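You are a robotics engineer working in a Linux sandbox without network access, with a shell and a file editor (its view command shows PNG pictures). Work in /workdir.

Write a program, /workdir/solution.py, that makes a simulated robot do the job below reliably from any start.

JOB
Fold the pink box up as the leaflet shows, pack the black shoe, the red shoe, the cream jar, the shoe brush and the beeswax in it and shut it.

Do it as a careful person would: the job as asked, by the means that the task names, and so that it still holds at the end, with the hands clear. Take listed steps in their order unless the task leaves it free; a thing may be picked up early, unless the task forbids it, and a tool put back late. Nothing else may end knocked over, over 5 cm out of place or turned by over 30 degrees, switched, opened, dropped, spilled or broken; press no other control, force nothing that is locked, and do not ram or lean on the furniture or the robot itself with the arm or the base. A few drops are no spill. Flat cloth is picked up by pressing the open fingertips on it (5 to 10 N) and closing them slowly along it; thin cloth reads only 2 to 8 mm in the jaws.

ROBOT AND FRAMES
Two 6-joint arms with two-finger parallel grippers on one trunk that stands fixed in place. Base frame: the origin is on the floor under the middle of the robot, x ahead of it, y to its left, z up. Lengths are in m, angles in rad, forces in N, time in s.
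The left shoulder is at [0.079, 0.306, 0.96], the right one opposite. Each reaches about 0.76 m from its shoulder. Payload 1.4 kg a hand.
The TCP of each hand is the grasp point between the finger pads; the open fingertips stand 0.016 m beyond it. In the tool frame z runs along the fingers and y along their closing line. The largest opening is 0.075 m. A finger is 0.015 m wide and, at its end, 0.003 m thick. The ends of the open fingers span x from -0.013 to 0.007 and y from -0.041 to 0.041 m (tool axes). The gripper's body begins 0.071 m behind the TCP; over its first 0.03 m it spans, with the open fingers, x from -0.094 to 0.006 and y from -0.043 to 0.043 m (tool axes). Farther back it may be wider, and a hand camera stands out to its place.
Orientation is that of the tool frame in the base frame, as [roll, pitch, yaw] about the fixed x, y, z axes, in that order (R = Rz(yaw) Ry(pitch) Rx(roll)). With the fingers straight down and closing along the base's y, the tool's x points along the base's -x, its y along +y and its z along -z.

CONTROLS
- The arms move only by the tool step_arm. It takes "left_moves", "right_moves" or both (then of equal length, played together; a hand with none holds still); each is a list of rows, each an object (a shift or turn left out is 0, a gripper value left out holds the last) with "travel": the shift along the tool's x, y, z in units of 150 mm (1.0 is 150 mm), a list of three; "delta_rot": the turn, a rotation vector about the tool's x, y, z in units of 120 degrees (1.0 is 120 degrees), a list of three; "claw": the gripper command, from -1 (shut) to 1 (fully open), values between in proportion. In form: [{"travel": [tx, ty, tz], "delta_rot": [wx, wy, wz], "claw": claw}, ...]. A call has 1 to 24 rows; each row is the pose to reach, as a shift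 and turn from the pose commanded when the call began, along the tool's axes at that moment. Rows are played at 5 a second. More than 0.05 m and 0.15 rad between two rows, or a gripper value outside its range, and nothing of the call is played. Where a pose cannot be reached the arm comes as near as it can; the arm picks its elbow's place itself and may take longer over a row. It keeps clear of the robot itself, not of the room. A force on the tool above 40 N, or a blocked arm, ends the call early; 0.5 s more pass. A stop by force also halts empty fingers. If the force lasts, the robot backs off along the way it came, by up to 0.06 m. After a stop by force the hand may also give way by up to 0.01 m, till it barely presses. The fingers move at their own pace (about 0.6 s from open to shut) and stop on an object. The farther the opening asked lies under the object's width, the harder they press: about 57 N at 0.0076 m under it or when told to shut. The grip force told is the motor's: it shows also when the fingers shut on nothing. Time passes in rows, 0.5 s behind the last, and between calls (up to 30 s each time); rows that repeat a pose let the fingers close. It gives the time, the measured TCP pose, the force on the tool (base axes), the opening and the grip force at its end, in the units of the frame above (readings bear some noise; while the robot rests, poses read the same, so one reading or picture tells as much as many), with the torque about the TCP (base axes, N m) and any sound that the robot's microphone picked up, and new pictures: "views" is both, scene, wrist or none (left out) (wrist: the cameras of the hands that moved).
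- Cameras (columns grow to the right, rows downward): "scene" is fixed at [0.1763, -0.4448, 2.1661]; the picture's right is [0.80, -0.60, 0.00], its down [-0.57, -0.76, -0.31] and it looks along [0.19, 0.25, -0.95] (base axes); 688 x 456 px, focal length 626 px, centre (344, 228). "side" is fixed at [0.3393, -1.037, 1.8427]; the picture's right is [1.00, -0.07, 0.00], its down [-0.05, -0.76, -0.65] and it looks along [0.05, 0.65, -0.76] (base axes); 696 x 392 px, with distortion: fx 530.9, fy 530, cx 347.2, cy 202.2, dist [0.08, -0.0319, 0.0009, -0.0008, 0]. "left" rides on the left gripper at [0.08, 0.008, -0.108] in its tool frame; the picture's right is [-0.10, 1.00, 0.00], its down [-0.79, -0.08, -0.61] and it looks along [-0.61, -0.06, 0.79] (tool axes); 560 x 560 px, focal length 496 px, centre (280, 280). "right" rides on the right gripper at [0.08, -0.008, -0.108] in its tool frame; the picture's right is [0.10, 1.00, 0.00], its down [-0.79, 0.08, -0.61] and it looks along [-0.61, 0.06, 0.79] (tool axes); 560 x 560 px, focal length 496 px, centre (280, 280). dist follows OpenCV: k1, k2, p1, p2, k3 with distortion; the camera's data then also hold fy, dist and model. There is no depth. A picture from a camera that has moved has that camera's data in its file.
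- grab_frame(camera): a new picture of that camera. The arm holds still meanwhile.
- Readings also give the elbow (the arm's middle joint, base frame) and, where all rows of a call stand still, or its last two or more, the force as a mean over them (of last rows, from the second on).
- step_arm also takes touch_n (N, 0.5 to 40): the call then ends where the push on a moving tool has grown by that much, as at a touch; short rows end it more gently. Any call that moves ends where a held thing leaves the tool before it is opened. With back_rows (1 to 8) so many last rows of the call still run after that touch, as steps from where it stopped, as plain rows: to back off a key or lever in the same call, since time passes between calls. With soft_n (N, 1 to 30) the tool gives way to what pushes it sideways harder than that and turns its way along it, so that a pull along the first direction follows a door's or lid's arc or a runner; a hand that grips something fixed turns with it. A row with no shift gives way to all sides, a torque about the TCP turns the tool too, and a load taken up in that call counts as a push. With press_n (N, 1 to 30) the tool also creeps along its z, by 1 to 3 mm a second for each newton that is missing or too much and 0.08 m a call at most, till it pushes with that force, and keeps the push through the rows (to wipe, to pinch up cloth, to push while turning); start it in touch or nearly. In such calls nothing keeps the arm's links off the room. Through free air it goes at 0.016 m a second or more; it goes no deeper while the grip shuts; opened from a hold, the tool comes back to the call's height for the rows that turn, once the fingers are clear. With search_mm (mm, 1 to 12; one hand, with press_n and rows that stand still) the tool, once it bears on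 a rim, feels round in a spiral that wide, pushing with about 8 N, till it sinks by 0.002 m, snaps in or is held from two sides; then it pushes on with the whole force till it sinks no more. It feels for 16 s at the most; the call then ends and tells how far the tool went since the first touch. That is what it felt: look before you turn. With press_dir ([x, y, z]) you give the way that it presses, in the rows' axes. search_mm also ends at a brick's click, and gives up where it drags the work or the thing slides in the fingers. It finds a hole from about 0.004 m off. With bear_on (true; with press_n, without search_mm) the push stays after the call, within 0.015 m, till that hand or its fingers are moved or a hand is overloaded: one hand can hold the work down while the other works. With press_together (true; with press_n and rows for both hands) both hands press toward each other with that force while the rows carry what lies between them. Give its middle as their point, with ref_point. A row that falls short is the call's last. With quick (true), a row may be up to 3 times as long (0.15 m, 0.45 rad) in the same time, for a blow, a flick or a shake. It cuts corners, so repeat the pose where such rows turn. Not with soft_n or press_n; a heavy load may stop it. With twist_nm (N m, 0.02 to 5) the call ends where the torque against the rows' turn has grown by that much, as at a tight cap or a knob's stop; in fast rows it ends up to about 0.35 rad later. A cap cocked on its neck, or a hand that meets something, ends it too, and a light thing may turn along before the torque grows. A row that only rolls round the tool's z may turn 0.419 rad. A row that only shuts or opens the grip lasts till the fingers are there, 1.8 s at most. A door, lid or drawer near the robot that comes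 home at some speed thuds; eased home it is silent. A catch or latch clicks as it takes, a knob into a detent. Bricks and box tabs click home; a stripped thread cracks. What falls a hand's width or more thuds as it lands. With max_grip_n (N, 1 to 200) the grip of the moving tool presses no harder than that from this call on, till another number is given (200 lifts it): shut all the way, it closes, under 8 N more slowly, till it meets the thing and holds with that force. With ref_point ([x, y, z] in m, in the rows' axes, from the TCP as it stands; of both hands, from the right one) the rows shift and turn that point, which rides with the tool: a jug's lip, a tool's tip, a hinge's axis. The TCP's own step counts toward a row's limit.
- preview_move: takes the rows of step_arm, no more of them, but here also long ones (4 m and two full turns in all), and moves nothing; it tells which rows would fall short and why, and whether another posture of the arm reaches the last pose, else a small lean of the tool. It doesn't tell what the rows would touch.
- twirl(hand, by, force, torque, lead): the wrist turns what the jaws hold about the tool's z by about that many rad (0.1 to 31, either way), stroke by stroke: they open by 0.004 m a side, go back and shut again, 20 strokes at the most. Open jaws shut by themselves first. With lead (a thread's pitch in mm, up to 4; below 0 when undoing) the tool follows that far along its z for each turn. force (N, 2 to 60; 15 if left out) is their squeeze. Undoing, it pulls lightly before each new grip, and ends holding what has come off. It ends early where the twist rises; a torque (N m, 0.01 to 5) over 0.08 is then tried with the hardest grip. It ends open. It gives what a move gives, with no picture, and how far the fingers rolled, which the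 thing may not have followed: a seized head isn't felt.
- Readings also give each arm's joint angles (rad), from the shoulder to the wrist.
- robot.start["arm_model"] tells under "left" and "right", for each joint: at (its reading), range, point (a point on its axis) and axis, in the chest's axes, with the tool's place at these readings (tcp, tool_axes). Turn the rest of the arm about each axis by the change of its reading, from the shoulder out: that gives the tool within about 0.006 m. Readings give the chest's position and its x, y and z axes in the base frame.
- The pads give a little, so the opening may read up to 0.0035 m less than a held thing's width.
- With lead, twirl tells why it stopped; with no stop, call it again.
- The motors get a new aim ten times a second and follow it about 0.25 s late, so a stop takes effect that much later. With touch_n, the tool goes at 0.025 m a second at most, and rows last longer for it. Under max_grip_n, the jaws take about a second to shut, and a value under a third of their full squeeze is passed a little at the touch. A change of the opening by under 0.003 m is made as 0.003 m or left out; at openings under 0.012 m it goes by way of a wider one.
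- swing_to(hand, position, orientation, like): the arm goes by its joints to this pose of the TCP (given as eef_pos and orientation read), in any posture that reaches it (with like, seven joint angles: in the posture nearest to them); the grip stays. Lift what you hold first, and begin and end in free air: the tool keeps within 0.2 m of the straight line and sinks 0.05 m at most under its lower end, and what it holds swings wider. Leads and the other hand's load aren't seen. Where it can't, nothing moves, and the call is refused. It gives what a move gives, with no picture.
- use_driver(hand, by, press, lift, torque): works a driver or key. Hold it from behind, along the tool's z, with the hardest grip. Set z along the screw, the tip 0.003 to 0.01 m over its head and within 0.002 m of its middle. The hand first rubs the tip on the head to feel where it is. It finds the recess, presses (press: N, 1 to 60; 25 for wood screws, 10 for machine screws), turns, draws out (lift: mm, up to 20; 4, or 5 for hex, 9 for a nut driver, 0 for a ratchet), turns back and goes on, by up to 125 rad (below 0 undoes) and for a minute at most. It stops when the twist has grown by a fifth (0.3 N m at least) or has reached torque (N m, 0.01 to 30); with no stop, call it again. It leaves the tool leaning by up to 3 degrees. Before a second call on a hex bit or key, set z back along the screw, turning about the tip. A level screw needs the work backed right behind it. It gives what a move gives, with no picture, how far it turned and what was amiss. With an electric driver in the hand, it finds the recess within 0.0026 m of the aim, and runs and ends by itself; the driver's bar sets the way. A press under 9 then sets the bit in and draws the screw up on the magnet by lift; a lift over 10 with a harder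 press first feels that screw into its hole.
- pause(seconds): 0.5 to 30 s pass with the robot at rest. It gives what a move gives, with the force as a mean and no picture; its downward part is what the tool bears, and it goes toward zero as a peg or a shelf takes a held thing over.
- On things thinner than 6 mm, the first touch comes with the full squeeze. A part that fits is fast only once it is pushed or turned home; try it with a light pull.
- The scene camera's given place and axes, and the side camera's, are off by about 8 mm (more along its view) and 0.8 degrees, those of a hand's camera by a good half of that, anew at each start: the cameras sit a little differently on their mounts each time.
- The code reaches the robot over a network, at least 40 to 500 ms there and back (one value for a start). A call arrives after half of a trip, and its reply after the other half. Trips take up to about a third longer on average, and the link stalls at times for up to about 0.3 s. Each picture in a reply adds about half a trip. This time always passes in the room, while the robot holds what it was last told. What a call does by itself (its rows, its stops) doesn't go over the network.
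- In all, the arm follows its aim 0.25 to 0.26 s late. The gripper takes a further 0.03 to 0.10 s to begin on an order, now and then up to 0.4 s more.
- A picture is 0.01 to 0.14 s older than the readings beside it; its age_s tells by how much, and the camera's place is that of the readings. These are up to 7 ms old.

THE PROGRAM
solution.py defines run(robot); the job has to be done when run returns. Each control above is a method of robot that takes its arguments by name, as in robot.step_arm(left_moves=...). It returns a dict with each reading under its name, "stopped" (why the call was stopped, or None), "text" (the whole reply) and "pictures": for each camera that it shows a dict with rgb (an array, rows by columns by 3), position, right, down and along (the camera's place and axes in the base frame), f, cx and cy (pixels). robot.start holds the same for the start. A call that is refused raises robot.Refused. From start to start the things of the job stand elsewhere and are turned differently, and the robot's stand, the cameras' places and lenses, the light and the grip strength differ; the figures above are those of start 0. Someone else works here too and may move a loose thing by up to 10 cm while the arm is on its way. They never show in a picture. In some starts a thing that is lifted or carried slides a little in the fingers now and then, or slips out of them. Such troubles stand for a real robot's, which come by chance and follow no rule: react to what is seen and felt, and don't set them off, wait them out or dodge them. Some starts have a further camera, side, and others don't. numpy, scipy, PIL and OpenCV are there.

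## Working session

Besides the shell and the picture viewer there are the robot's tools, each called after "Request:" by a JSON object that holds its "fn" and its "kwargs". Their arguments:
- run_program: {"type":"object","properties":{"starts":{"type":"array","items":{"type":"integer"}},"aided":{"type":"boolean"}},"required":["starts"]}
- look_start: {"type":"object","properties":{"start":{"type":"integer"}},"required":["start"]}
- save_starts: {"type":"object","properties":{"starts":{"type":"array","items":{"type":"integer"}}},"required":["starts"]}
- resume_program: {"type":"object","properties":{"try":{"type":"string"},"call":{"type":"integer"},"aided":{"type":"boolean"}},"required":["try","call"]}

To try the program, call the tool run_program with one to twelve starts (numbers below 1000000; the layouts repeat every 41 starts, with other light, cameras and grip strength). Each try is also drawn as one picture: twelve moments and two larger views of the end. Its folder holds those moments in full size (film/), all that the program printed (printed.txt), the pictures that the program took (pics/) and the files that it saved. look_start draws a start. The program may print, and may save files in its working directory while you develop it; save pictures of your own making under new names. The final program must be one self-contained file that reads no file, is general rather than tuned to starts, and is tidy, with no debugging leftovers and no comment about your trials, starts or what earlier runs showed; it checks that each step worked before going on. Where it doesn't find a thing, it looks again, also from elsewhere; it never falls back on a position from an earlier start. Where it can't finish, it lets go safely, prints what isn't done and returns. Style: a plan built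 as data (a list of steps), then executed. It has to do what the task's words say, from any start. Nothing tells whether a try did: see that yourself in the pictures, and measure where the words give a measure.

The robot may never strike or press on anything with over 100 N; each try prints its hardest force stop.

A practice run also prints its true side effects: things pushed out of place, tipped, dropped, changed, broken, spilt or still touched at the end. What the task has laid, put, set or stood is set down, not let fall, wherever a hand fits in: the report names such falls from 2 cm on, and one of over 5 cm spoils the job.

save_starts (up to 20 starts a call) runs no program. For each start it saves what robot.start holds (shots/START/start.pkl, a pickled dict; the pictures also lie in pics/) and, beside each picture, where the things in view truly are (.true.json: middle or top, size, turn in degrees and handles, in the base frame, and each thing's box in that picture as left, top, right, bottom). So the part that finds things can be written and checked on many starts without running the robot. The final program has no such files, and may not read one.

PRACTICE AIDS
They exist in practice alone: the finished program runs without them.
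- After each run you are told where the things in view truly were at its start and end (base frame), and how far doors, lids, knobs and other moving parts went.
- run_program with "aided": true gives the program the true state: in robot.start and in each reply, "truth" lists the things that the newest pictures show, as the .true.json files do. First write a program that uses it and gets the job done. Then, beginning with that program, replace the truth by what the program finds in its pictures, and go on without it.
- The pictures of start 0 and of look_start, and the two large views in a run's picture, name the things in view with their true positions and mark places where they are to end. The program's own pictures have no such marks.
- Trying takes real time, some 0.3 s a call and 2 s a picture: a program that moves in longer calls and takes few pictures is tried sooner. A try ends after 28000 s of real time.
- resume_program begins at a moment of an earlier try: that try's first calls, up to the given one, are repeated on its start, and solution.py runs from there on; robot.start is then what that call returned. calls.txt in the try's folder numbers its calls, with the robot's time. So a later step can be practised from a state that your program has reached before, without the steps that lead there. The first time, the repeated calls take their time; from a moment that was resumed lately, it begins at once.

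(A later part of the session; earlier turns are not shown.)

```bash
cd /workdir && cat dev.py y8.py y10.py y11.py dryrun.py maps.py
```

```text
import pickle, base64, sys
np.set_printoptions(precision=1, suppress=True, linewidth=200)
SHORT = {'pink box '+k: v for k, v in {'left side':'SL','right side':'SR','left front ear':'FL','right front ear':'FR','left back ear':'BL','right back ear':'BR','front wall':'FW','wall top':'WT','inner wall':'IW','back wall':'BW','lid':'LID','left lid wing':'WL','right lid wing':'WR','lid flap':'FLAP'}.items()}
class DEV: truth = {}; seen = []; calls = 0; cell = None; resume = None; views = []
def _take(r):
    if r.get('truth'): DEV.seen = [t['name'] for t in r['truth']]
    for t in r.get('truth') or []: DEV.truth[t['name']] = t
_call = Cell.call
def _devcall(s, name, **a):
    DEV.calls += 1; DEV.cell = s
    try: r = _call(s, name, **a)
    except s.robot.Refused as e: print('  REFUSED', name, str(e)[:200]); raise
    _take(r)
    for l in r['text'].split('\n'):
        if name != 'preview_move' and not l.startswith(('left_', 'right_', 'time', 'chest', 'taken', 'stops so far', 'left joints allow', 'right joints allow')) and l.strip(): print('  !!', l[:200])
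    return r
Cell.call = _devcall
_look = Cell.look
def _devlook(s, camera):
    v = _look(s, camera); w = s.world
    pickle.dump(dict(camera=camera, focal=v.focal, centre=v.centre, mount=v.mount, joints=getattr(v, 'joints', None), gap=getattr(v, 'gap', None), state=w.state, cov=w.covariance, truth=dict(DEV.truth), seen=DEV.seen, call=DEV.calls, rgb=v.raw), open('view_%03d.pkl' % DEV.calls, 'wb'))
    return v
Cell.look = _devlook
_vinit = View.__init__
def _devview(s, camera, picture, arm=None): _vinit(s, camera, picture, arm); s.raw = picture['rgb']
View.__init__ = _devview
def now(name):
    k = 'pink box '+name.replace(' wing', ' lid wing'); return DEV.truth[k]['now'] if k in DEV.seen else np.nan
def hinges(): return ' '.join('%s%.0f' % (v, DEV.truth[k]['now']) for k, v in SHORT.items() if k in DEV.seen and abs(DEV.truth[k]['now']) > 0.5)
def truebox():
    b = DEV.truth.get('pink box'); return '%.0f %.0f z%.0f yaw%.0f t%s' % (*np.array(b['centre'])*1000, b['yaw'], b['tilt']) if b else ''
def checkpoint(cell, name):
    d = dict(world=cell.world.__dict__, arms={h: {k: (v.__dict__ if k == 'goal' else v) for k, v in a.__dict__.items() if k != 'cell'} for h, a in cell.arms.items()}, calls=DEV.calls, truth=DEV.truth, extra={k: v for k, v in cell.__dict__.items() if k not in ('robot', 'readings', 'world', 'arms')})
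    pickle.dump(d, open('ck_%s.pkl' % name, 'wb')); print('CHECKPOINT', name, 'call', DEV.calls, 't%.0f' % cell.readings['time'])
def begin(robot):
    _take(robot.start); cell = Cell(robot); DEV.cell = cell
    if DEV.resume:
        d = pickle.loads(base64.b64decode(DEV.resume)); cell.world.__dict__.update(d['world']); DEV.calls = d['calls']; DEV.truth = {**d['truth'], **DEV.truth}; cell.__dict__.update(d['extra'])
        for h, a in d['arms'].items():
            g = Pose(None); g.__dict__.update(a['goal']); cell.arms[h].__dict__.update(a, goal=g)
    return cell
_play = Cell.move
def _devplay(s, rows, *a, **o):
    ok = _play(s, rows, *a, **o)
    if not ok and getattr(DEV, 'strict', False): raise Stuck('stopped')
    return ok
Cell.move = _devplay
def note(name, score, way, hold=None):
    print('==', name, 'score %.0f' % score, way.arm.hand, {k: v for k, v in way.__dict__.items() if isinstance(v, (int, float))}, hold and (apply(inverse(DEV.cell.world.box()) @ hold.frame, (0,0,0))[:2], hold.turn[:3,2].round(2).tolist()))
def show(tag, f):
    if hasattr(f, 'place'): print(' ', tag, 'tip', f.place(), 'P', f.arm.push() @ f.frame[:3,:3], 'g%.0f' % f.arm.gap(), hinges())
    else: print(' ', tag, 'miss', (f.arm.tool()-f.arm.goal.tool)[:3,3], 'P', f.arm.push(), 'g%.0f' % f.arm.gap(), hinges())
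def scene(cell):
    w = cell.world; w.doubt_box(5, 2); s = w.see_box(cell.look('scene'), None, (5, 4, 3, 2, 2)); print('scene %.2f' % s, w.state[:3], ' '.join('%s%.0f' % (v, w.angle(k[9:].replace('lid wing', 'wing'))) for k, v in SHORT.items() if abs(w.angle(k[9:].replace('lid wing', 'wing'))) > 1), '|', truebox(), hinges())
def go(cell, *stops):
    w = cell.world; stops = [w.state[:3].copy()] + [np.array(s, float) for s in stops]
    boxes = np.concatenate([glide(a, b, int(max(length(b[:2] - a[:2]) / 20, abs(wrap(b[2] - a[2])) / 5)) + 2)[:-1] for a, b in zip(stops, stops[1:])] + [[box_at(*stops[-1])]])
    while len(boxes) > 1:
        n, way = best_carry(cell, carry_ways(w.angles()), boxes); note('carry %d of %d' % (n, len(boxes)), 0, way)
        carry(cell, way, boxes[:n]); boxes = boxes[n - 1:]
def do(cell, name, ways, act):
    w = cell.world
    score, way, hold = arrange(cell, w.box(), *ways(w.angles(), name), cell.fixtures); note(name, score, way, hold)
    take_places(cell, way, hold); act(cell, name, way, hold); leave_places(cell, way, hold); scene(cell)
def true_items():
    P = []
    for n in ('black shoe', 'red shoe', 'cream jar', 'shoe brush', 'beeswax'):
        t = DEV.truth[n]; a, b, h = np.array(t['size']) * 1000
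        P.append(apply(box_at(t['centre'][0] * 1000, t['centre'][1] * 1000, t['yaw']), grid(np.linspace(-a / 2, a / 2, 4), np.linspace(-b / 2, b / 2, 8), (3, h))))
    return np.concatenate(P)
def shut_ways(L):
    fr = crease_frame(L, 'back wall')
    def tucks(sl, only=None):
        out = []
        for sense in (1, -1):
            for pitch in (-25, -12, 0, 12):
                if only and (sense, pitch) != only: continue
                t = Tuck(L, sense, pitch)
                t.outline = (lambda t=t, o=Tuck.outline(t)[sl]: o)
                out.append(t)
        return Ways(out, surface(L, family('back wall') + FRONT))
    C = {**L, 'back wall': 88, 'lid': 68}
    B = Ways([Backing(fr, t, c, r) for t in (15, 30, 45, 60) for c in (-15, 0, 15) for r in (0, 180)], surface(C, ['back wall', 'left back ear', 'right back ear']))
    P = Ways(front_pinches(-100, -70, 70, 100), surface({**L, 'back wall': 90, 'lid': 18}, FRONT))
    return tucks, B, P
def shut(cell):
    w = cell.world; tucks, B, P = shut_ways(w.angles()); before = w.box()
    score, tuck, back = arrange(cell, w.box(), tucks(slice(4, None)), B); note('tuck', score, tuck, back)
    score, t2, pinch = arrange(cell, w.box(), tucks(slice(0, 4), (tuck.sense, tuck.pitch)), P); note('sweep', score, t2, pinch); print(pinch.wall[:3, 3])
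    assert t2.arm is tuck.arm
    del tuck.outline
    take_places(cell, tuck, pinch); back.frame = w.box() @ inverse(before) @ back.frame
    arm = tuck.arm; cell.look('scene')
    top, start = tuck.outline()[:2]
    arm.move(top, top, top.toward(start, 0.5)); arm.settle(1.5); arm.move(start, step=12)
    arm.move(*[tuck.behind(angle) for angle in np.arange(tuck.rest - 4, 99, 4)], *[tuck.caged(74)] * 3, step=12); show('caged', tuck); print(truebox())
    w.set_angle('back wall', 90, 1); w.set_angle('lid', 16, 1)
    let_go(pinch); show('free', tuck); print(truebox()); park(cell, pinch.arm.hand); cell.look('scene'); print(truebox())
    for ss in ((68, 62, 56, 50), (46, 42, 38), (34, 30, 27, 24)):
        arm.move(*[tuck.caged(s) for s in ss], step=6); show(ss[-1], tuck); print('     ', tuck.miss(), truebox())
    if abs(now('left wing') - 86) > 5 or abs(now('right wing') - 86) > 5: return
    w.set_angle('lid', 66, 1)
    travel(back.arm, back.at(60)); back.arm.move(back.at(45), back.at(28)); back.arm.settle(1.5); back.arm.move(back.at(8), back.at(0), step=8); show('back', back); print(truebox())
    checkpoint(cell, 'backed')
    def both(t, share):
        cell.move({arm: [t], back.arm: [back.at(0, share)]}, 5, 3); show('t', tuck); print('     ', tuck.miss(), 'A', back.miss(), back.arm.push(), truebox())
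    both(tuck.folded(22), 1)
    for s in (18, 14, 11): both(tuck.folded(s), 1)
    both(tuck.folded(11, 0, 75), 0.2)
    both(tuck.on_lid(5, 63.4, 75, -1, (0, -7)), 0.2)
    both(tuck.on_lid(0, 63.4, 75, 4, (0, -10)), 0.2)
    both(tuck.on_lid(0, 63.4, 75, 4, (0, -18)), 0.2)
    arm.move(tuck.on_lid(0, 63.4, 75, 4, (0, -0.1)), step=10)
    arm.move(Pose(shift(z=40) @ arm.goal.tool), step=10); show('up', tuck)
    let_go(back); park(cell); cell.look('scene'); print(hinges(), truebox()); checkpoint(cell, 'tucked')
    cell.call('pause', seconds=20); cell.look('scene'); print(hinges(), truebox())
def run(robot):
    global hinges
    cell = begin(robot); DEV.strict = True; w = cell.world
    hinges = lambda: ' '.join('%s%.0f' % (v, DEV.truth[k]['now']) for k, v in SHORT.items() if k in DEV.seen and v in ('BW', 'LID', 'FLAP', 'WL', 'WR'))
    w.set_angle('lid flap', 67, 1)
    shut(cell)
SLOTS = {"black shoe": (52, -24, 0), "red shoe": (52, 32, 0), "cream jar": (-84, -20, 0), "shoe brush": (-62, 40, 0), "beeswax": (-33, -20, 90)}
def true_things(cell):
    off = cell.world.state[:2] - np.array(DEV.truth['pink box']['centre'][:2]) * 1000
    for n in THINGS:
        t = DEV.truth[n]; cell.things[n] = box_at(*(np.array(t['centre'][:2]) * 1000 + off), t['yaw'] + (0 if n == 'beeswax' else 90))
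def run(robot):
    cell = begin(robot); DEV.strict = True; w = cell.world; cell.things = {}
    w.set_angle('back wall', 28, 1)
    go(cell, (443, 20, 75)); scene(cell); true_things(cell)
    for n, (x, y, yaw) in SLOTS.items():
        goals = [(w.box() @ shift(x, y, CARD) @ rz(yaw + f), 0) for f in (range(0, 360, 30) if 'jar' in n else (0, 180))]
        score, pick, place = best_transfer(cell, n, goals); note(n, score, pick)
        transfer(cell, n, pick, place)
    park(cell); scene(cell); go(cell, (443, 75, 75)); scene(cell); checkpoint(cell, 'packed')
# runs solution.py against an ideal robot without pictures, to catch crashes and infeasible steps
import pickle, sys, time
src = open('/workdir/solution.py').read(); exec(compile(src, 'solution.py', 'exec'))
class R:
    start = pickle.load(open('/workdir/shots/18/start.pkl', 'rb'))
    class Refused(Exception): pass
_rp = Arm.read_pose
Arm.read_pose = lambda s: forward(s.hand, s.plan(s.goal)[0]) if hasattr(s, 'trim') else _rp(s)
Arm.gap = lambda s: max(s.goal.gap, 2) if hasattr(s, 'trim') else 75
Arm.push = lambda s: s.goal.force

def fake(s, name, **a):
    DEV.calls += 1
    for k in ('left_moves', 'right_moves'):
        last = np.eye(4)
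        for m in a.get(k, []):
            p = nudge(np.r_[np.array(m['travel'])*150, np.array(m['delta_rot'])*120]); d = inverse(last) @ p; last = p
            assert np.linalg.norm(d[:3,3]) < 50 and np.linalg.norm(turn_of(d)) < 8.59, ('row too long', d[:3,3], turn_of(d))
    return dict(stopped=None, text='', left_ft_force=[0,0,0], right_ft_force=[0,0,0])
Cell.call = fake; Cell.look = lambda s, c: None
World.see_box = lambda *a, **k: 1.0; World.search_box = lambda s, *a, **k: s.state
show = scene = checkpoint = lambda *a: None; now = lambda n: 88.0; hinges = lambda: ''
t = time.time(); run(R()); print('dry ok', DEV.calls, 'calls %.0f s' % (time.time()-t))
from dry import *
def fmap(title, job, yaws, xs=(300,340,380,420,460,500), ys=(-120,-60,0,60,120), obstacles=NOTHING):
    t=time.time(); rows=[[] for _ in xs]
    for yaw in yaws:
        for i,x in enumerate(xs):
            sc=[min(arrange(cell, shift(x,y,TABLE)@rz(yaw), *j, obstacles, -1)[0] for j in job) for y in ys[::-1]]
            rows[i].append(''.join('%3.0f'%s if s>-1 else '  .' for s in sc))
    print(title, '%.3f s'%((time.time()-t)/len(yaws)/len(xs)/len(ys)/len(job))); print('     '+' |'.join(('yaw %d'%y).center(3*len(ys)) for y in yaws))
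    for x,r in list(zip(xs,rows))[::-1]: print(x,'',' |'.join(r))
Z={n:0.0 for n in HINGES}
S={**Z,'left side':85,'right side':85}; E={**S,**{n:89 for n in HINGES if 'ear' in n}}; F={**E,'front wall':90,'wall top':80,'inner wall':100}
```

```bash
cd /workdir && cat > y10.py <<'EOF'
def part(way, sl):
    way = copy.copy(way); o = type(way).outline(way)[sl]; way.outline = lambda: o; return way
def shut_plan(cell):
    w = cell.world; L = w.angles(); fr = crease_frame(L, 'front wall')
    own = surface(L, family('back wall') + FRONT)
    sw = Sweep(L, 30)
    horns = Ways([Shoehorn(fr, sense, pitch, -30) for sense in (1, -1) for pitch in (-30, -20, -10, 0, 10, 20)], surface({**L, 'back wall': 90, 'lid': 64}, FRONT + ['lid flap']))
    P = Ways(front_pinches(-100, -70, 70, 100), surface({**L, 'back wall': 90, 'lid': 12}, FRONT))
    score, sweep_, horn = arrange(cell, w.box(), Ways([part(sw, slice(4, None))], own), horns); note('tuck', score, sweep_); note('horn', score, horn)
    score, s2, pinch = arrange(cell, w.box(), Ways([part(sw, slice(0, 4))], own), P); note('sweep', score, s2, pinch); print(pinch.wall[:3, 3])
    assert s2.arm is sweep_.arm
    del sweep_.outline
    return sweep_, horn, pinch
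def run(robot):
    global hinges
    cell = begin(robot); DEV.strict = True; w = cell.world
    hinges = lambda: ' '.join('%s%.0f' % (v, DEV.truth[k]['now']) for k, v in SHORT.items() if k in DEV.seen and v in ('BW', 'LID', 'FLAP', 'WL', 'WR'))
    w.set_angle('lid flap', 67, 1); cell.things = {}
    go(cell, (444, 40, 0), (380, 20, 0)); scene(cell); checkpoint(cell, 'atshut')
    before = w.box()
    sw, horn, pinch = shut_plan(cell)
    take_places(cell, sw, pinch); horn.frame = w.box() @ inverse(before) @ horn.frame
    arm = sw.arm; cell.look('scene')
    top, start = sw.outline()[:2]
    arm.move(top, top, top.toward(start, 0.5)); arm.settle(1.5); arm.move(start, step=12)
    for lo, hi in ((sw.rest - 6, 60), (62, 80), (82, 99)):
        arm.move(*[sw.behind(angle) for angle in np.arange(lo, hi, 4)], step=12); show(hi, sw); print(truebox())
    arm.move(*[sw.hooked(80)] * 2, step=8); show('hooked', sw); print(truebox()); cell.look('scene'); cell.look(arm.hand)
    w.set_angle('back wall', 90, 1); w.set_angle('lid', 10, 1)
    checkpoint(cell, 'hooked')
    let_go(pinch); show('free', sw); print(truebox()); park(cell, pinch.arm.hand); cell.look('scene'); print(truebox())
    for ss in ((74, 68), (62, 56, 52)):
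        arm.move(*[sw.hooked(s) for s in ss], step=6); show(ss[-1], sw); print('     ', truebox())
    for ss in ((48,), (44, 40), (36, 32), (29, 26)):
        arm.move(*[sw.on_lid(s) for s in ss], step=6); show(ss[-1], sw); print('     ', truebox())
    cell.look('scene'); cell.look(arm.hand)
    checkpoint(cell, 'low')
EOF
./mk.sh y8.py,y10.py runs/091_start18/ck_packed.pkl && python3 dryrun.py
```

```text
call 549
== carry 21 of 21 score 0 left {'gap': 21.0, 'cost': 1.5} None
== tuck score 0 left {'rest': np.float64(30.67721019566841)} None
== horn score 0 right {'sense': 1, 'along': -30, 'pitch': 20, 'cost': 2.5} None
== sweep score 19 left {'rest': np.float64(30.67721019566841)} (array([0., 0.]), [0.0, 0.0, -1.0])
[ 70.  -67.4  31. ]
441 77 z741 yaw75 t0
441 77 z741 yaw75 t0
441 77 z741 yaw75 t0
441 77 z741 yaw75 t0
441 77 z741 yaw75 t0
441 77 z741 yaw75 t0
      441 77 z741 yaw75 t0
      441 77 z741 yaw75 t0
      441 77 z741 yaw75 t0
      441 77 z741 yaw75 t0
      441 77 z741 yaw75 t0
      441 77 z741 yaw75 t0
dry ok 577 calls 0 s
```

```bash
cd /workdir && cat dry.py && cat > /tmp/t.py <<'EOF'
from maps import *
import copy
L={**F,'back wall':30,'left wing':84,'right wing':84,'lid flap':67}
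def part(way, sl):
    way = copy.copy(way); o = type(way).outline(way)[sl]; way.outline = lambda: o; return way
fr = crease_frame(L, 'front wall'); own = surface(L, family('back wall') + FRONT)
for al in (30,-30,0):
  for pts in (NOTHING, surface({**L, 'back wall': 90, 'lid': 64}, FRONT + ['lid flap'])):
    sw=Sweep(L,al)
    horns = Ways([Shoehorn(fr, sense, pitch, -30) for sense in (1, -1) for pitch in (-30, -20, -10, 0, 10, 20)], pts)
    print(al, horns.room, arrange(cell, box_at(380,20,0), Ways([part(sw, slice(4, None))], own), horns)[0])
EOF
cp /tmp/t.py t2.py; python3 t2.py
```

```text
import pickle,sys,time
exec(''.join(open('src/'+f).read() for f in sorted(__import__('os').listdir('src')) if f.endswith('.py')))
np.set_printoptions(precision=1,suppress=True,linewidth=200)
class R: start=pickle.load(open('shots/18/start.pkl','rb'))
cell=Cell(R()); w=cell.world
def load(p):
    d=pickle.load(open(p,'rb')); w.__dict__.update(d['world']); cell.__dict__.update(d['extra']); return d
30 [22. 22. 22. 22. 22. 22. 22. 22. 22. 22. 22. 22.] -3.8782577514648438
30 [18.3 21.8 22.  22.   8.3  8.3 17.1 21.1 22.  22.   8.3  8.3] -3.8782577514648438
-30 [22. 22. 22. 22. 22. 22. 22. 22. 22. 22. 22. 22.] 4.311017990112305
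-30 [18.3 21.8 22.  22.   8.3  8.3 17.1 21.1 22.  22.   8.3  8.3] 4.311017990112305
0 [22. 22. 22. 22. 22. 22. 22. 22. 22. 22. 22. 22.] -0.26319026947021484
0 [18.3 21.8 22.  22.   8.3  8.3 17.1 21.1 22.  22.   8.3  8.3] -0.26319026947021484
```

```bash
cd /workdir && sed -i 's/slice(4, None)/slice(5, None)/' t2.py y10.py && sed -i 's/slice(0, 4)/slice(0, 5)/' y10.py && python3 t2.py && ./mk.sh y8.py,y10.py runs/091_start18/ck_packed.pkl && python3 dryrun.py | grep -v yaw75
```

```text
30 [22. 22. 22. 22. 22. 22. 22. 22. 22. 22. 22. 22.] 21.209421647089982
30 [18.3 21.8 22.  22.   8.3  8.3 17.1 21.1 22.  22.   8.3  8.3] 21.209421647089982
-30 [22. 22. 22. 22. 22. 22. 22. 22. 22. 22. 22. 22.] 14.30400558708267
-30 [18.3 21.8 22.  22.   8.3  8.3 17.1 21.1 22.  22.   8.3  8.3] 14.30400558708267
0 [22. 22. 22. 22. 22. 22. 22. 22. 22. 22. 22. 22.] 18.099853692783242
0 [18.3 21.8 22.  22.   8.3  8.3 17.1 21.1 22.  22.   8.3  8.3] 18.099853692783242
call 549
== carry 21 of 21 score 0 left {'gap': 21.0, 'cost': 1.5} None
== tuck score 22 left {'rest': np.float64(30.67721019566841)} None
== horn score 22 right {'sense': 1, 'along': -30, 'pitch': 0, 'cost': 0.0} None
== sweep score -5 left {'rest': np.float64(30.67721019566841)} (array([0., 0.]), [0.0, 0.0, -1.0])
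[ 70.  -67.4  31. ]
dry ok 577 calls 0 s
```

```bash
cd /workdir && sed -i 's/slice(0, 5)/slice(0, 4)/' y10.py && ./mk.sh y8.py,y10.py runs/091_start18/ck_packed.pkl && python3 dryrun.py | grep -v yaw75; ls runs | tail -5; tail -3 runs/091_start18/calls.txt
```

```text
call 549
== carry 21 of 21 score 0 left {'gap': 21.0, 'cost': 1.5} None
== tuck score 22 left {'rest': np.float64(30.67721019566841)} None
== horn score 22 right {'sense': 1, 'along': -30, 'pitch': 0, 'cost': 0.0} None
== sweep score 19 left {'rest': np.float64(30.67721019566841)} (array([0., 0.]), [0.0, 0.0, -1.0])
[ 70.  -67.4  31. ]
dry ok 577 calls 0 s
088_start18
089_start18
090_start18
091_start18
092_start18
547 1142.8 s step_arm
548 1143.3 s grab_frame
549 1144.0 s grab_frame
```

Request:
{"fn": "resume_program", "kwargs": {"try": "091_start18", "call": 549, "aided": true}}

```text
start 18: the program ran to its end; ended at 1216 s after 41 calls; force stops 0; side effects: sample box lid is still touched; picture: runs/093_start18/film.png
truly, at the start (base frame, m): pink box middle [0.369, -0.078, 0.741], turned -2.0 degrees; black shoe middle [0.467, 0.286, 0.755], turned 96.0 degrees; pink box inside top [0.369, -0.077, 0.743], turned -2.0 degrees; red shoe middle [0.308, 0.339, 0.755], turned -48.0 degrees; cream jar middle [0.199, -0.373, 0.755], turned 26.0 degrees; shoe brush middle [0.521, -0.323, 0.753], turned -135.0 degrees; beeswax middle [0.433, -0.295, 0.751], turned -139.0 degrees; pink box inner wall middle [0.363, -0.215, 0.741], turned to 0.0 degrees (shut 90.0, open 0.0); pink box wall top middle [0.364, -0.192, 0.741], turned to -0.0 degrees (shut 90.0, open 0.0); pink box front wall middle [0.365, -0.168, 0.741], turned to -0.0 degrees (shut 90.0, open 0.0);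 pink box left front ear middle [0.223, -0.164, 0.741], turned to 0.0 degrees (shut 90.0, open 0.0); pink box left side middle [0.227, -0.072, 0.741], turned to 0.0 degrees (shut 90.0, open 0.0); pink box right front ear middle [0.507, -0.175, 0.741], turned to 0.0 degrees (shut 90.0, open 0.0); orange last forepart middle [0.326, -0.445, 0.767], turned -90.0 degrees; pink box right side middle [0.511, -0.084, 0.741], turned to 0.0 degrees (shut 90.0, open 0.0); pink box back wall middle [0.372, 0.011, 0.741], turned to -0.0 degrees (shut 90.0, open 0.0)
truly, at the end (base frame, m): pink box middle [0.38, -0.005, 0.741], turned 0.0 degrees; black shoe middle [0.43, -0.029, 0.758], turned -92.0 degrees; pink box inside top [0.38, -0.003, 0.743], turned 0.0 degrees; red shoe middle [0.43, 0.032, 0.758], turned 90.0 degrees; cream jar middle [0.294, -0.024, 0.758], turned 61.0 degrees; shoe brush middle [0.318, 0.036, 0.756], turned -90.0 degrees; beeswax middle [0.346, -0.024, 0.754], turned -90.0 degrees; pink box lid middle [0.38, 0.026, 0.834], turned to 35.4 degrees (shut 90.0, open 0.0); pink box back wall middle [0.38, 0.064, 0.762], turned to 90.6 degrees (shut 90.0, open 0.0); pink box left back ear middle [0.281, 0.06, 0.763], turned to 90.1 degrees (shut 90.0, open 0.0); pink box left lid wing middle [0.261, 0.012, 0.828], turned to 83.3 degrees (shut 90.0, open 0.0); pink box lid flap middle [0.381, -0.027, 0.882], turned to 66.8 degrees (shut 90.0, open 0.0); pink box left side middle [0.258, -0.005, 0.762], turned to 88.3 degrees (shut 90.0, open 0.0); pink box wall top middle [0.381, -0.071, 0.783], turned to 77.8 degrees (shut 90.0, open 0.0); pink box right back ear middle [0.479, 0.062, 0.763], turned to 90.1 degrees (shut 90.0, open 0.0); pink box inner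 wall middle [0.381, -0.067, 0.764], turned to 101.0 degrees (shut 90.0, open 0.0)
truly, parts that move: pink box inner wall turns from 90 (shut) to 0 (open) degrees: 0 at the start, 0 to 102.3 on the way, 101 at the end; pink box wall top turns from 90 (shut) to 0 (open) degrees: -0 at the start, -0 to 78.2 on the way, 77.8 at the end; pink box front wall turns from 90 (shut) to 0 (open) degrees: -0 at the start, -0 to 89.6 on the way, 89.4 at the end; pink box left front ear turns from 90 (shut) to 0 (open) degrees: 0 at the start, 0 to 89.9 on the way, 89.9 at the end; pink box left side turns from 90 (shut) to 0 (open) degrees: 0 at the start, 0 to 88.4 on the way, 88.3 at the end; pink box right front ear turns from 90 (shut) to 0 (open) degrees: 0 at the start, 0 to 0 on the way, 0 at the end; pink box right side turns from 90 (shut) to 0 (open) degrees: 0 at the start, 0 to 88.3 on the way, 88.3 at the end; pink box back wall turns from 90 (shut) to 0 (open) degrees: -0 at the start, -0 to 90.6 on the way, 90.6 at the end
== carry 21 of 21 score 0 left {'gap': 21.0, 'cost': 1.5} None
  clamped miss [ 0.2 -1.   0.4] P [ 0.1  0.2 -0.1] g2 BW32 LID-1 WL83
scene 0.60 [382.1  23.    0.2] SL91 SR88 FL82 FR85 BL85 BR88 FW90 WT82 IW98 BW30 WL90 WR89 FLAP67 | 380 22 z741 yaw1 t0 WL83 FLAP67
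CHECKPOINT atshut call 562 t1169
== tuck score 22 left {'rest': np.float64(30.613598960925717)} None
== horn score 22 right {'sense': 1, 'along': -30, 'pitch': 0, 'cost': 0.0} None
== sweep score 16 left {'rest': np.float64(30.613598960925717)} (array([0., 0.]), [0.0, 0.0, -1.0])
[ 70.  -67.4  31. ]
  60 miss [ 0.5 -2.9  2.5] P [ 0.5 -0.9 -0.5] g50 BW57 LID2 WL83 FLAP67
380 20 z741 yaw0 t0
  80 miss [-0.6 -2.8  6.7] P [ 0.8 -1.6 -3.5] g50 BW74 LID6 WL83 FLAP67
380 20 z741 yaw0 t0
  99 miss [ 0.3 -4.3  3.9] P [ 0.4 -0.7 -2.2] g50 BW91 LID10 WL83 WR84 FLAP67
380 20 z741 yaw0 t0
  hooked miss [ 0.1 -1.4 -1.1] P [-0.2 -0.9 -4.8] g50 BW91 LID11 WL83 WR84 FLAP67
380 20 z741 yaw0 t0
CHECKPOINT hooked call 578 t1195
  free miss [ 0.1 -1.3 -1.2] P [-0.2 -0.9 -4.7] g50 BW91 LID11 WL83 WR84 FLAP67
380 19 z741 yaw0 t0
380 19 z741 yaw0 t0
  68 miss [-1.4  2.8 -2.3] P [-0.3 -0.5 -3.5] g50 BW91 LID22 WL83 WR84 FLAP67
      380 19 z741 yaw0 t0
  52 miss [-1.9  4.  -1.6] P [ 0.  -0.7 -2.3] g50 BW91 LID38 WL83 FLAP67
      380 19 z741 yaw0 t0
  48 miss [-0.7 -5.1 -4.3] P [ 0.3 -0.9 -2.2] g50 BW91 LID40 WL83 FLAP67
      381 12 z741 yaw0 t0
  40 miss [-2.2  0.6 -3.4] P [-0.1 -1.1 -2.7] g50 BW91 LID31 WL83 FLAP67
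      380 -4 z741 yaw0 t0
  32 miss [-3.   4.2 -3.3] P [ 0.1 -1.3 -4.1] g50 BW91 LID34 WL83 FLAP67
      380 -4 z741 yaw0 t0
  26 miss [-3.1  5.9 -3.5] P [ 0.2 -2.2 -5.2] g50 BW91 LID36 WL83 FLAP67
      380 -5 z741 yaw0 t0
CHECKPOINT low call 590 t1214
```

```bash
cd /workdir && ls runs/093_start18/pics | tail; cat mont.py
```

```text
650_scene.json
650_scene.png
651_left.json
651_left.png
655_scene.json
655_scene.png
662_scene.json
662_scene.png
663_left.json
663_left.png
import sys,cv2,glob,numpy as np,os
os.path.exists("/workdir/v/a.png") and os.remove("/workdir/v/a.png")
# mont.py run cols size pattern...
run=sorted(glob.glob(f'/workdir/runs/*{sys.argv[1]}*'))[-1] if sys.argv[1]!='last' else sorted(glob.glob('/workdir/runs/*'))[-1]
cols=int(sys.argv[2]); w=int(sys.argv[3]); fs=[]
for p in sys.argv[4:]:
    sl=slice(None)
    if '@' in p: p,x=p.split('@'); sl=eval('np.s_['+x+']')
    g=sorted(glob.glob(run+'/'+p))[sl]; fs+=g if isinstance(g,list) else [g]
I=[]
for f in fs:
    i=cv2.imread(f)
    if f.endswith(('left.png','right.png')): i=i[::-1,::-1]
    i=cv2.resize(i,(w,int(i.shape[0]*w/i.shape[1])),interpolation=cv2.INTER_AREA if w<i.shape[1] else cv2.INTER_CUBIC).copy()
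    cv2.putText(i,os.path.basename(f)[:-4],(3,14),0,0.5,(0,255,255),1); I.append(i)
rows=[]
for k in range(0,len(I),cols):
    r=I[k:k+cols]; h=max(i.shape[0] for i in r)
    r=np.hstack([np.pad(i,((0,h-i.shape[0]),(0,0),(0,0))) for i in r]); rows.append(np.pad(r,((0,0),(0,cols*w-r.shape[1]),(0,0))))
cv2.imwrite('/workdir/v/a.png',np.vstack(rows)); print(run,len(I))
```

View /workdir/runs/093_start18/film.png

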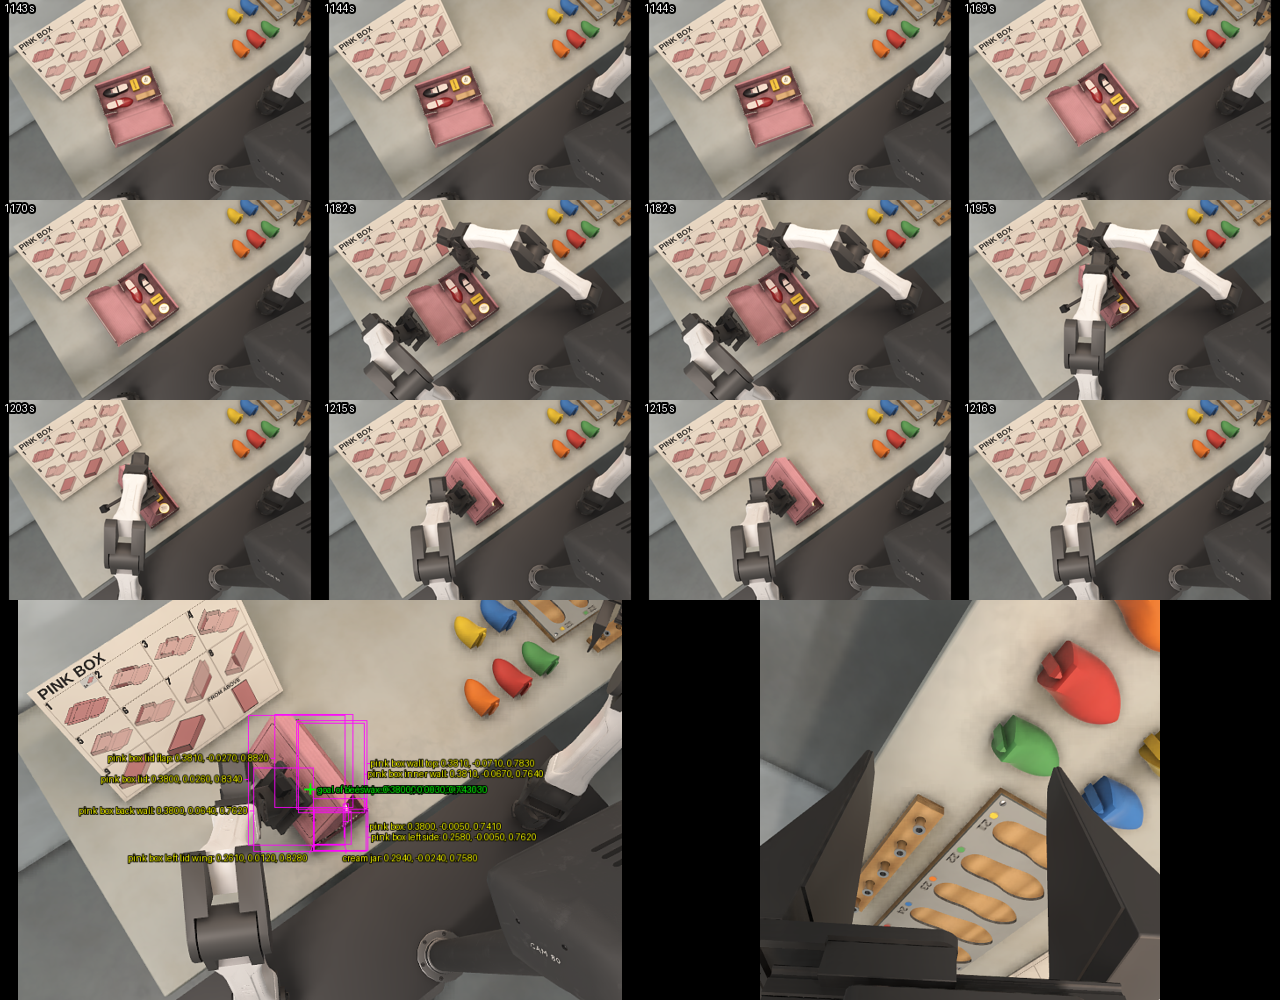

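```bash
cd /workdir && python3 - <<'EOF'
s=open('src/i_shut.py').read()
s=s.replace("""-(self.LID + 1) * cos(slope), self.WALL + (self.LID + 1) * sin(slope), 0, force)""","""-(self.LID + 1) * cos(slope), self.WALL + (self.LID + 1) * sin(slope), np.interp(slope, (38, 56), (-12, 0)), force)""")
s=s.replace("""    def on_lid(self, slope, force=None):
        lean, reach = np.interp(slope, (28, 48), (45, 0)), np.interp(slope, (28, 48), (52, 63))
        off = CARD / 2 + FINGER_END * abs(sin(lean - slope))
        force = force or (-self.TORQUE / reach * sin(slope - 22), -self.TORQUE / reach)
""","""    def on_lid(self, slope, lean=45, force=(-0.3, -4.5)):
        reach, off = 57.0, CARD / 2 + FINGER_END * abs(sin(lean - slope))
""")
s=s.replace("self.on_lid(48), self.on_lid(26), self.on_lid(8, (-5, -20))]","self.on_lid(31, -12), self.on_lid(26), self.on_lid(8, 45, (-5, -18))]")
open('src/i_shut.py','w').write(s)
EOF
cat > y10.py <<'EOF'
def part(way, sl):
    way = copy.copy(way); o = type(way).outline(way)[sl]; way.outline = lambda: o; return way
def shut_plan(cell):
    w = cell.world; L = w.angles(); fr = crease_frame(L, 'front wall')
    own = surface(L, family('back wall') + FRONT)
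    sw = Sweep(L, 30)
    horns = Ways([Shoehorn(fr, sense, pitch, -30) for sense in (1, -1) for pitch in (-30, -20, -10, 0, 10, 20)], surface({**L, 'back wall': 90, 'lid': 64}, FRONT + ['lid flap']))
    score, sweep_, horn = arrange(cell, w.box(), Ways([part(sw, slice(5, None))], own), horns); note('tuck', score, sweep_); note('horn', score, horn)
    del sweep_.outline
    return sweep_, horn
def run(robot):
    global hinges
    cell = begin(robot); DEV.strict = True; w = cell.world
    hinges = lambda: ' '.join('%s%.0f' % (v, DEV.truth[k]['now']) for k, v in SHORT.items() if k in DEV.seen and v in ('BW', 'LID', 'FLAP', 'WL', 'WR'))
    sw, horn = shut_plan(cell); arm = sw.arm
    if DEV.calls == 578:
        pinch = front_pinches(70)[2].given(horn.arm, w.box()); g = horn.arm.goal
        horn.arm.move(*[Pose(g.tool, 28)] * 3, Pose(shift(z=60) @ g.tool, 28), step=15); park(cell, horn.arm.hand)
        for ss in ((74, 68, 62, 56, 52), (48, 44), (40, 36)):
            arm.move(*[sw.hooked(s) for s in ss], step=6); show(ss[-1], sw); print('     ', truebox())
        for ss in (((33, -12), (31, -12)), ((29, 0), (28, 15)), ((27, 30), (26, 45))):
            arm.move(*[sw.on_lid(*s) for s in ss], step=6); show(ss[-1], sw); print('     ', truebox())
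        cell.look('scene'); w.set_angle('lid', 64, 1)
        travel(horn.arm, horn.tip(30, 30)); horn.arm.move(horn.tip(30, 30), horn.tip(25)); horn.arm.settle(); show('horn', horn); cell.look(horn.arm.hand); cell.look('scene')
        checkpoint(cell, 'low')
    def both(a, b):
        cell.move({arm: [a], horn.arm: [b]}, 4, 3); show('A', sw); show('   B', horn); print('      ', truebox())
    both(sw.on_lid(26, 45, (-0.5, -5)), horn.tip(8, 0, 0))
    both(sw.on_lid(27, 45, (-2.5, -7)), horn.tip(-2, 0, 0.5))
    both(sw.on_lid(28, 45, (-4.5, -9)), horn.tip(-10, 0, 0.9))
    both(sw.on_lid(26, 45, (-5, -11)), horn.tip(-14, 0, 1)); cell.look(horn.arm.hand)
    both(sw.on_lid(21, 45, (-5, -14)), horn.tip(-14, 0, 1))
    both(sw.on_lid(16, 45, (-5, -15)), horn.tip(-13, 0, 1))
    both(sw.on_lid(12, 45, (-5, -15)), horn.tip(-12, 0, 1)); cell.look(horn.arm.hand)
    both(sw.on_lid(8, 45, (-5, -15)), horn.tip(-11, 0, 1))
    both(sw.on_lid(6, 45, (-2, -12)), horn.tip(10, 5, 0)); cell.look(horn.arm.hand)
    checkpoint(cell, 'in')
    horn.arm.move(horn.tip(30, 30)); park(cell, horn.arm.hand)
    for a in ((4, 20, (0, -13)), (0, 0, (0, -15)), (0, 0, (0, -22))):
        arm.move(sw.on_lid(*a), step=4); show(a, sw)
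    arm.move(sw.on_lid(0, 0, (0, -0.1)), step=5); show('eased', sw)
    arm.move(Pose(shift(z=50) @ arm.goal.tool), step=8); show('up', sw)
    park(cell); cell.look('scene'); print(hinges(), truebox()); checkpoint(cell, 'tucked')
    cell.call('pause', seconds=20); cell.look('scene'); print(hinges(), truebox())
EOF
./mk.sh y8.py,y10.py runs/093_start18/ck_hooked.pkl && python3 dryrun.py | grep -v yaw0
```

```text
call 578
== tuck score 22 left {'rest': np.float64(100.0)} None
== horn score 22 right {'sense': 1, 'along': -30, 'pitch': 0, 'cost': 0.0} None
dry ok 610 calls 0 s
```

Request:
{"fn": "resume_program", "kwargs": {"try": "093_start18", "call": 578, "aided": true}}

```text
start 18: the program ran to its end; ended at 1289 s after 44 calls; force stops 0; side effects: none; picture: runs/094_start18/film.png
truly, at the start (base frame, m): pink box middle [0.369, -0.078, 0.741], turned -2.0 degrees; black shoe middle [0.467, 0.286, 0.755], turned 96.0 degrees; pink box inside top [0.369, -0.077, 0.743], turned -2.0 degrees; red shoe middle [0.308, 0.339, 0.755], turned -48.0 degrees; cream jar middle [0.199, -0.373, 0.755], turned 26.0 degrees; shoe brush middle [0.521, -0.323, 0.753], turned -135.0 degrees; beeswax middle [0.433, -0.295, 0.751], turned -139.0 degrees; pink box inner wall middle [0.363, -0.215, 0.741], turned to 0.0 degrees (shut 90.0, open 0.0); pink box wall top middle [0.364, -0.192, 0.741], turned to -0.0 degrees (shut 90.0, open 0.0); pink box front wall middle [0.365, -0.168, 0.741], turned to -0.0 degrees (shut 90.0, open 0.0); pink box left front ear middle [0.223, -0.164, 0.741], turned to 0.0 degrees (shut 90.0, open 0.0); pink box left side middle [0.227, -0.072, 0.741], turned to 0.0 degrees (shut 90.0, open 0.0); pink box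 right front ear middle [0.507, -0.175, 0.741], turned to 0.0 degrees (shut 90.0, open 0.0); orange last forepart middle [0.326, -0.445, 0.767], turned -90.0 degrees; pink box right side middle [0.511, -0.084, 0.741], turned to 0.0 degrees (shut 90.0, open 0.0); pink box back wall middle [0.372, 0.011, 0.741], turned to -0.0 degrees (shut 90.0, open 0.0)
truly, at the end (base frame, m): pink box middle [0.381, 0.016, 0.741], turned 0.0 degrees; black shoe middle [0.431, -0.009, 0.758], turned -92.0 degrees; pink box inside top [0.381, 0.018, 0.743], turned 0.0 degrees; red shoe middle [0.43, 0.051, 0.758], turned 90.0 degrees; cream jar middle [0.295, -0.005, 0.758], turned 61.0 degrees; shoe brush middle [0.319, 0.055, 0.756], turned -90.0 degrees; beeswax middle [0.347, -0.005, 0.754], turned -90.0 degrees; red last forepart middle [0.327, -0.53, 0.767], turned -90.0 degrees; green last forepart middle [0.326, -0.615, 0.767], turned -90.0 degrees; orange last forepart middle [0.327, -0.442, 0.767], turned -93.0 degrees; yellow last forepart middle [0.471, -0.53, 0.767], turned -90.0 degrees; blue last forepart middle [0.471, -0.615, 0.767], turned -90.0 degrees
truly, parts that move: pink box inner wall turns from 90 (shut) to 0 (open) degrees: 0 at the start, 0 to 102.3 on the way, 101 at the end; pink box wall top turns from 90 (shut) to 0 (open) degrees: -0 at the start, -0 to 78.2 on the way, 77.8 at the end; pink box front wall turns from 90 (shut) to 0 (open) degrees: -0 at the start, -0 to 89.6 on the way, 89.4 at the end; pink box left front ear turns from 90 (shut) to 0 (open) degrees: 0 at the start, 0 to 0 on the way, 0 at the end; pink box left side turns from 90 (shut) to 0 (open) degrees: 0 at the start, 0 to 89.5 on the way, 89.5 at the end; pink box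 right front ear turns from 90 (shut) to 0 (open) degrees: 0 at the start, 0 to 0 on the way, 0 at the end; pink box right side turns from 90 (shut) to 0 (open) degrees: 0 at the start, 0 to 88.3 on the way, 88.3 at the end; pink box back wall turns from 90 (shut) to 0 (open) degrees: -0 at the start, -0 to 90.7 on the way, 89.1 at the end
9 z741 yaw0 t0
  (31, -12) miss [-3.9  4.4 -3.6] P [ 0.2 -1.  -3. ] g50 BW91 LID56 WL85 FLAP67
      380 19 z741 yaw0 t0
  (28, 15) miss [-2.3  7.2 -3.7] P [-0.3 -1.3 -3.5] g50 BW91 LID60 WL86 FLAP67
      380 19 z741 yaw0 t0
  (26, 45) miss [-2.1  7.7 -5.9] P [-0.5 -1.4 -3.5] g50 BW91 LID65 WL86 FLAP67
      380 19 z741 yaw0 t0
  horn tip [57.  36.5] P [ 0.  -0.1  0.1] g60 BW91 LID65 WL86 FLAP67
CHECKPOINT low call 597 t1225
  A miss [-3.   6.7 -5.9] P [-0.5 -1.2 -3.7] g50 BW91 LID65 WL86 FLAP67
     B tip [39.3 36.2] P [ 0.3 -0.2  0.6] g60 BW91 LID65 WL86 FLAP67
       380 19 z741 yaw0 t0
  A miss [-3.4  5.9 -7.3] P [-0.6 -2.6 -4.7] g50 BW91 LID65 WL86 FLAP75
     B tip [-2.3 47.9] P [-2.4 -0.2  0.7] g59 BW91 LID65 WL86 FLAP75
       380 19 z741 yaw0 t0
  A miss [-3.5  5.4 -7.3] P [-0.9 -4.2 -6.5] g50 BW91 LID64 WL86 FLAP97
     B tip [-13.3  45.1] P [-3.6 -0.2  2.9] g59 BW91 LID64 WL86 FLAP97
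       380 19 z741 yaw0 t0
  A miss [-3.5  6.5 -5.4] P [ -0.7  -6.1 -10.2] g50 BW91 LID63 WL86 FLAP109
     B tip [-20.3  46.1] P [-3.7 -0.2  3.2] g59 BW91 LID63 WL86 FLAP109
       380 18 z741 yaw0 t0
  A miss [-3.4  8.6 -2. ] P [ -0.4  -8.3 -16.2] g50 BW91 LID63 WL86 FLAP110
     B tip [-20.3  45.9] P [-3.6 -0.2  3.3] g59 BW91 LID63 WL86 FLAP110
       380 18 z741 yaw0 t0
  A miss [-2.6  9.7  1. ] P [ -0.2 -10.  -19.5] g50 BW91 LID64 WL86 FLAP110
     B tip [-18.3  44.5] P [-3.5 -0.2  3.6] g59 BW91 LID64 WL86 FLAP110
       380 18 z741 yaw0 t0
  A miss [-2.9  8.3 -0.3] P [ -0.3  -9.  -18.2] g50 BW91 LID72 WL86 FLAP116
     B tip [-16.7  42.9] P [-3.1 -0.1  4.1] g59 BW91 LID72 WL86 FLAP116
       381 17 z741 yaw0 t0
  A miss [-2.6  8.2 -0.1] P [ -0.3  -9.  -18.3] g50 BW91 LID76 WL86 FLAP114
     B tip [-13.9  41.9] P [-3.5 -0.1  4.3] g59 BW91 LID76 WL86 FLAP114
       381 17 z741 yaw0 t0
  A miss [-1.4  6.8 -7.8] P [-1.3 -1.7 -9.2] g50 BW90 LID92 WL87 FLAP88
     B tip [13.7 51. ] P [ 0.4 -0.1  0.5] g60 BW90 LID92 WL87 FLAP88
       381 16 z741 yaw0 t0
CHECKPOINT in call 609 t1245
  (4, 20, (0, -13)) miss [-3.   4.9 -7.1] P [-1.4  0.3 -9.6] g50 BW89 LID94 WL87 FLAP86
  (0, 0, (0, -15)) miss [-3.3  4.4 -4.3] P [ -1.3  -0.4 -13.3] g50 BW89 LID94 WL87 FLAP86
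  (0, 0, (0, -22)) miss [-3.6  4.7 -4.8] P [ -1.8  -0.3 -20.2] g50 BW89 LID94 WL87 FLAP86
  eased miss [-0.2  0.1  0.1] P [-0.  -0.4 -0.4] g50 BW89 LID94 WL87 FLAP86
  up miss [-1.   0.  -2.1] P [-0.  -0.5  0.6] g50 BW89 LID94 WL87 FLAP86
 381 16 z741 yaw0 t0
CHECKPOINT tucked call 620 t1266
 381 16 z741 yaw0 t0
```

```bash
cd /workdir && head -12 runs/094_start18/printed.txt; grep -n '!!' runs/094_start18/printed.txt; python3 mont.py last 4 400 'pics/*right.png@-4:' 'pics/*scene.png@-4:'
```

```text
== tuck score 22 left {'rest': np.float64(100.0)} None
== horn score 22 right {'sense': 1, 'along': -30, 'pitch': 0, 'cost': 0.0} None
  52 miss [-1.7  3.4 -2.4] P [-0.3 -0.3 -1.8] g50 BW91 LID38 WL83 FLAP67
      380 19 z741 yaw0 t0
  44 miss [-2.   3.6 -2.2] P [-0.3 -0.5 -1.6] g50 BW91 LID46 WL83 FLAP67
      380 19 z741 yaw0 t0
  36 miss [-2.1  4.4 -1.1] P [ 0.1 -0.1 -2.1] g50 BW91 LID54 WL85 FLAP67
      380 19 z741 yaw0 t0
  (31, -12) miss [-3.9  4.4 -3.6] P [ 0.2 -1.  -3. ] g50 BW91 LID56 WL85 FLAP67
      380 19 z741 yaw0 t0
  (28, 15) miss [-2.3  7.2 -3.7] P [-0.3 -1.3 -3.5] g50 BW91 LID60 WL86 FLAP67
      380 19 z741 yaw0 t0
/workdir/runs/094_start18 8
```

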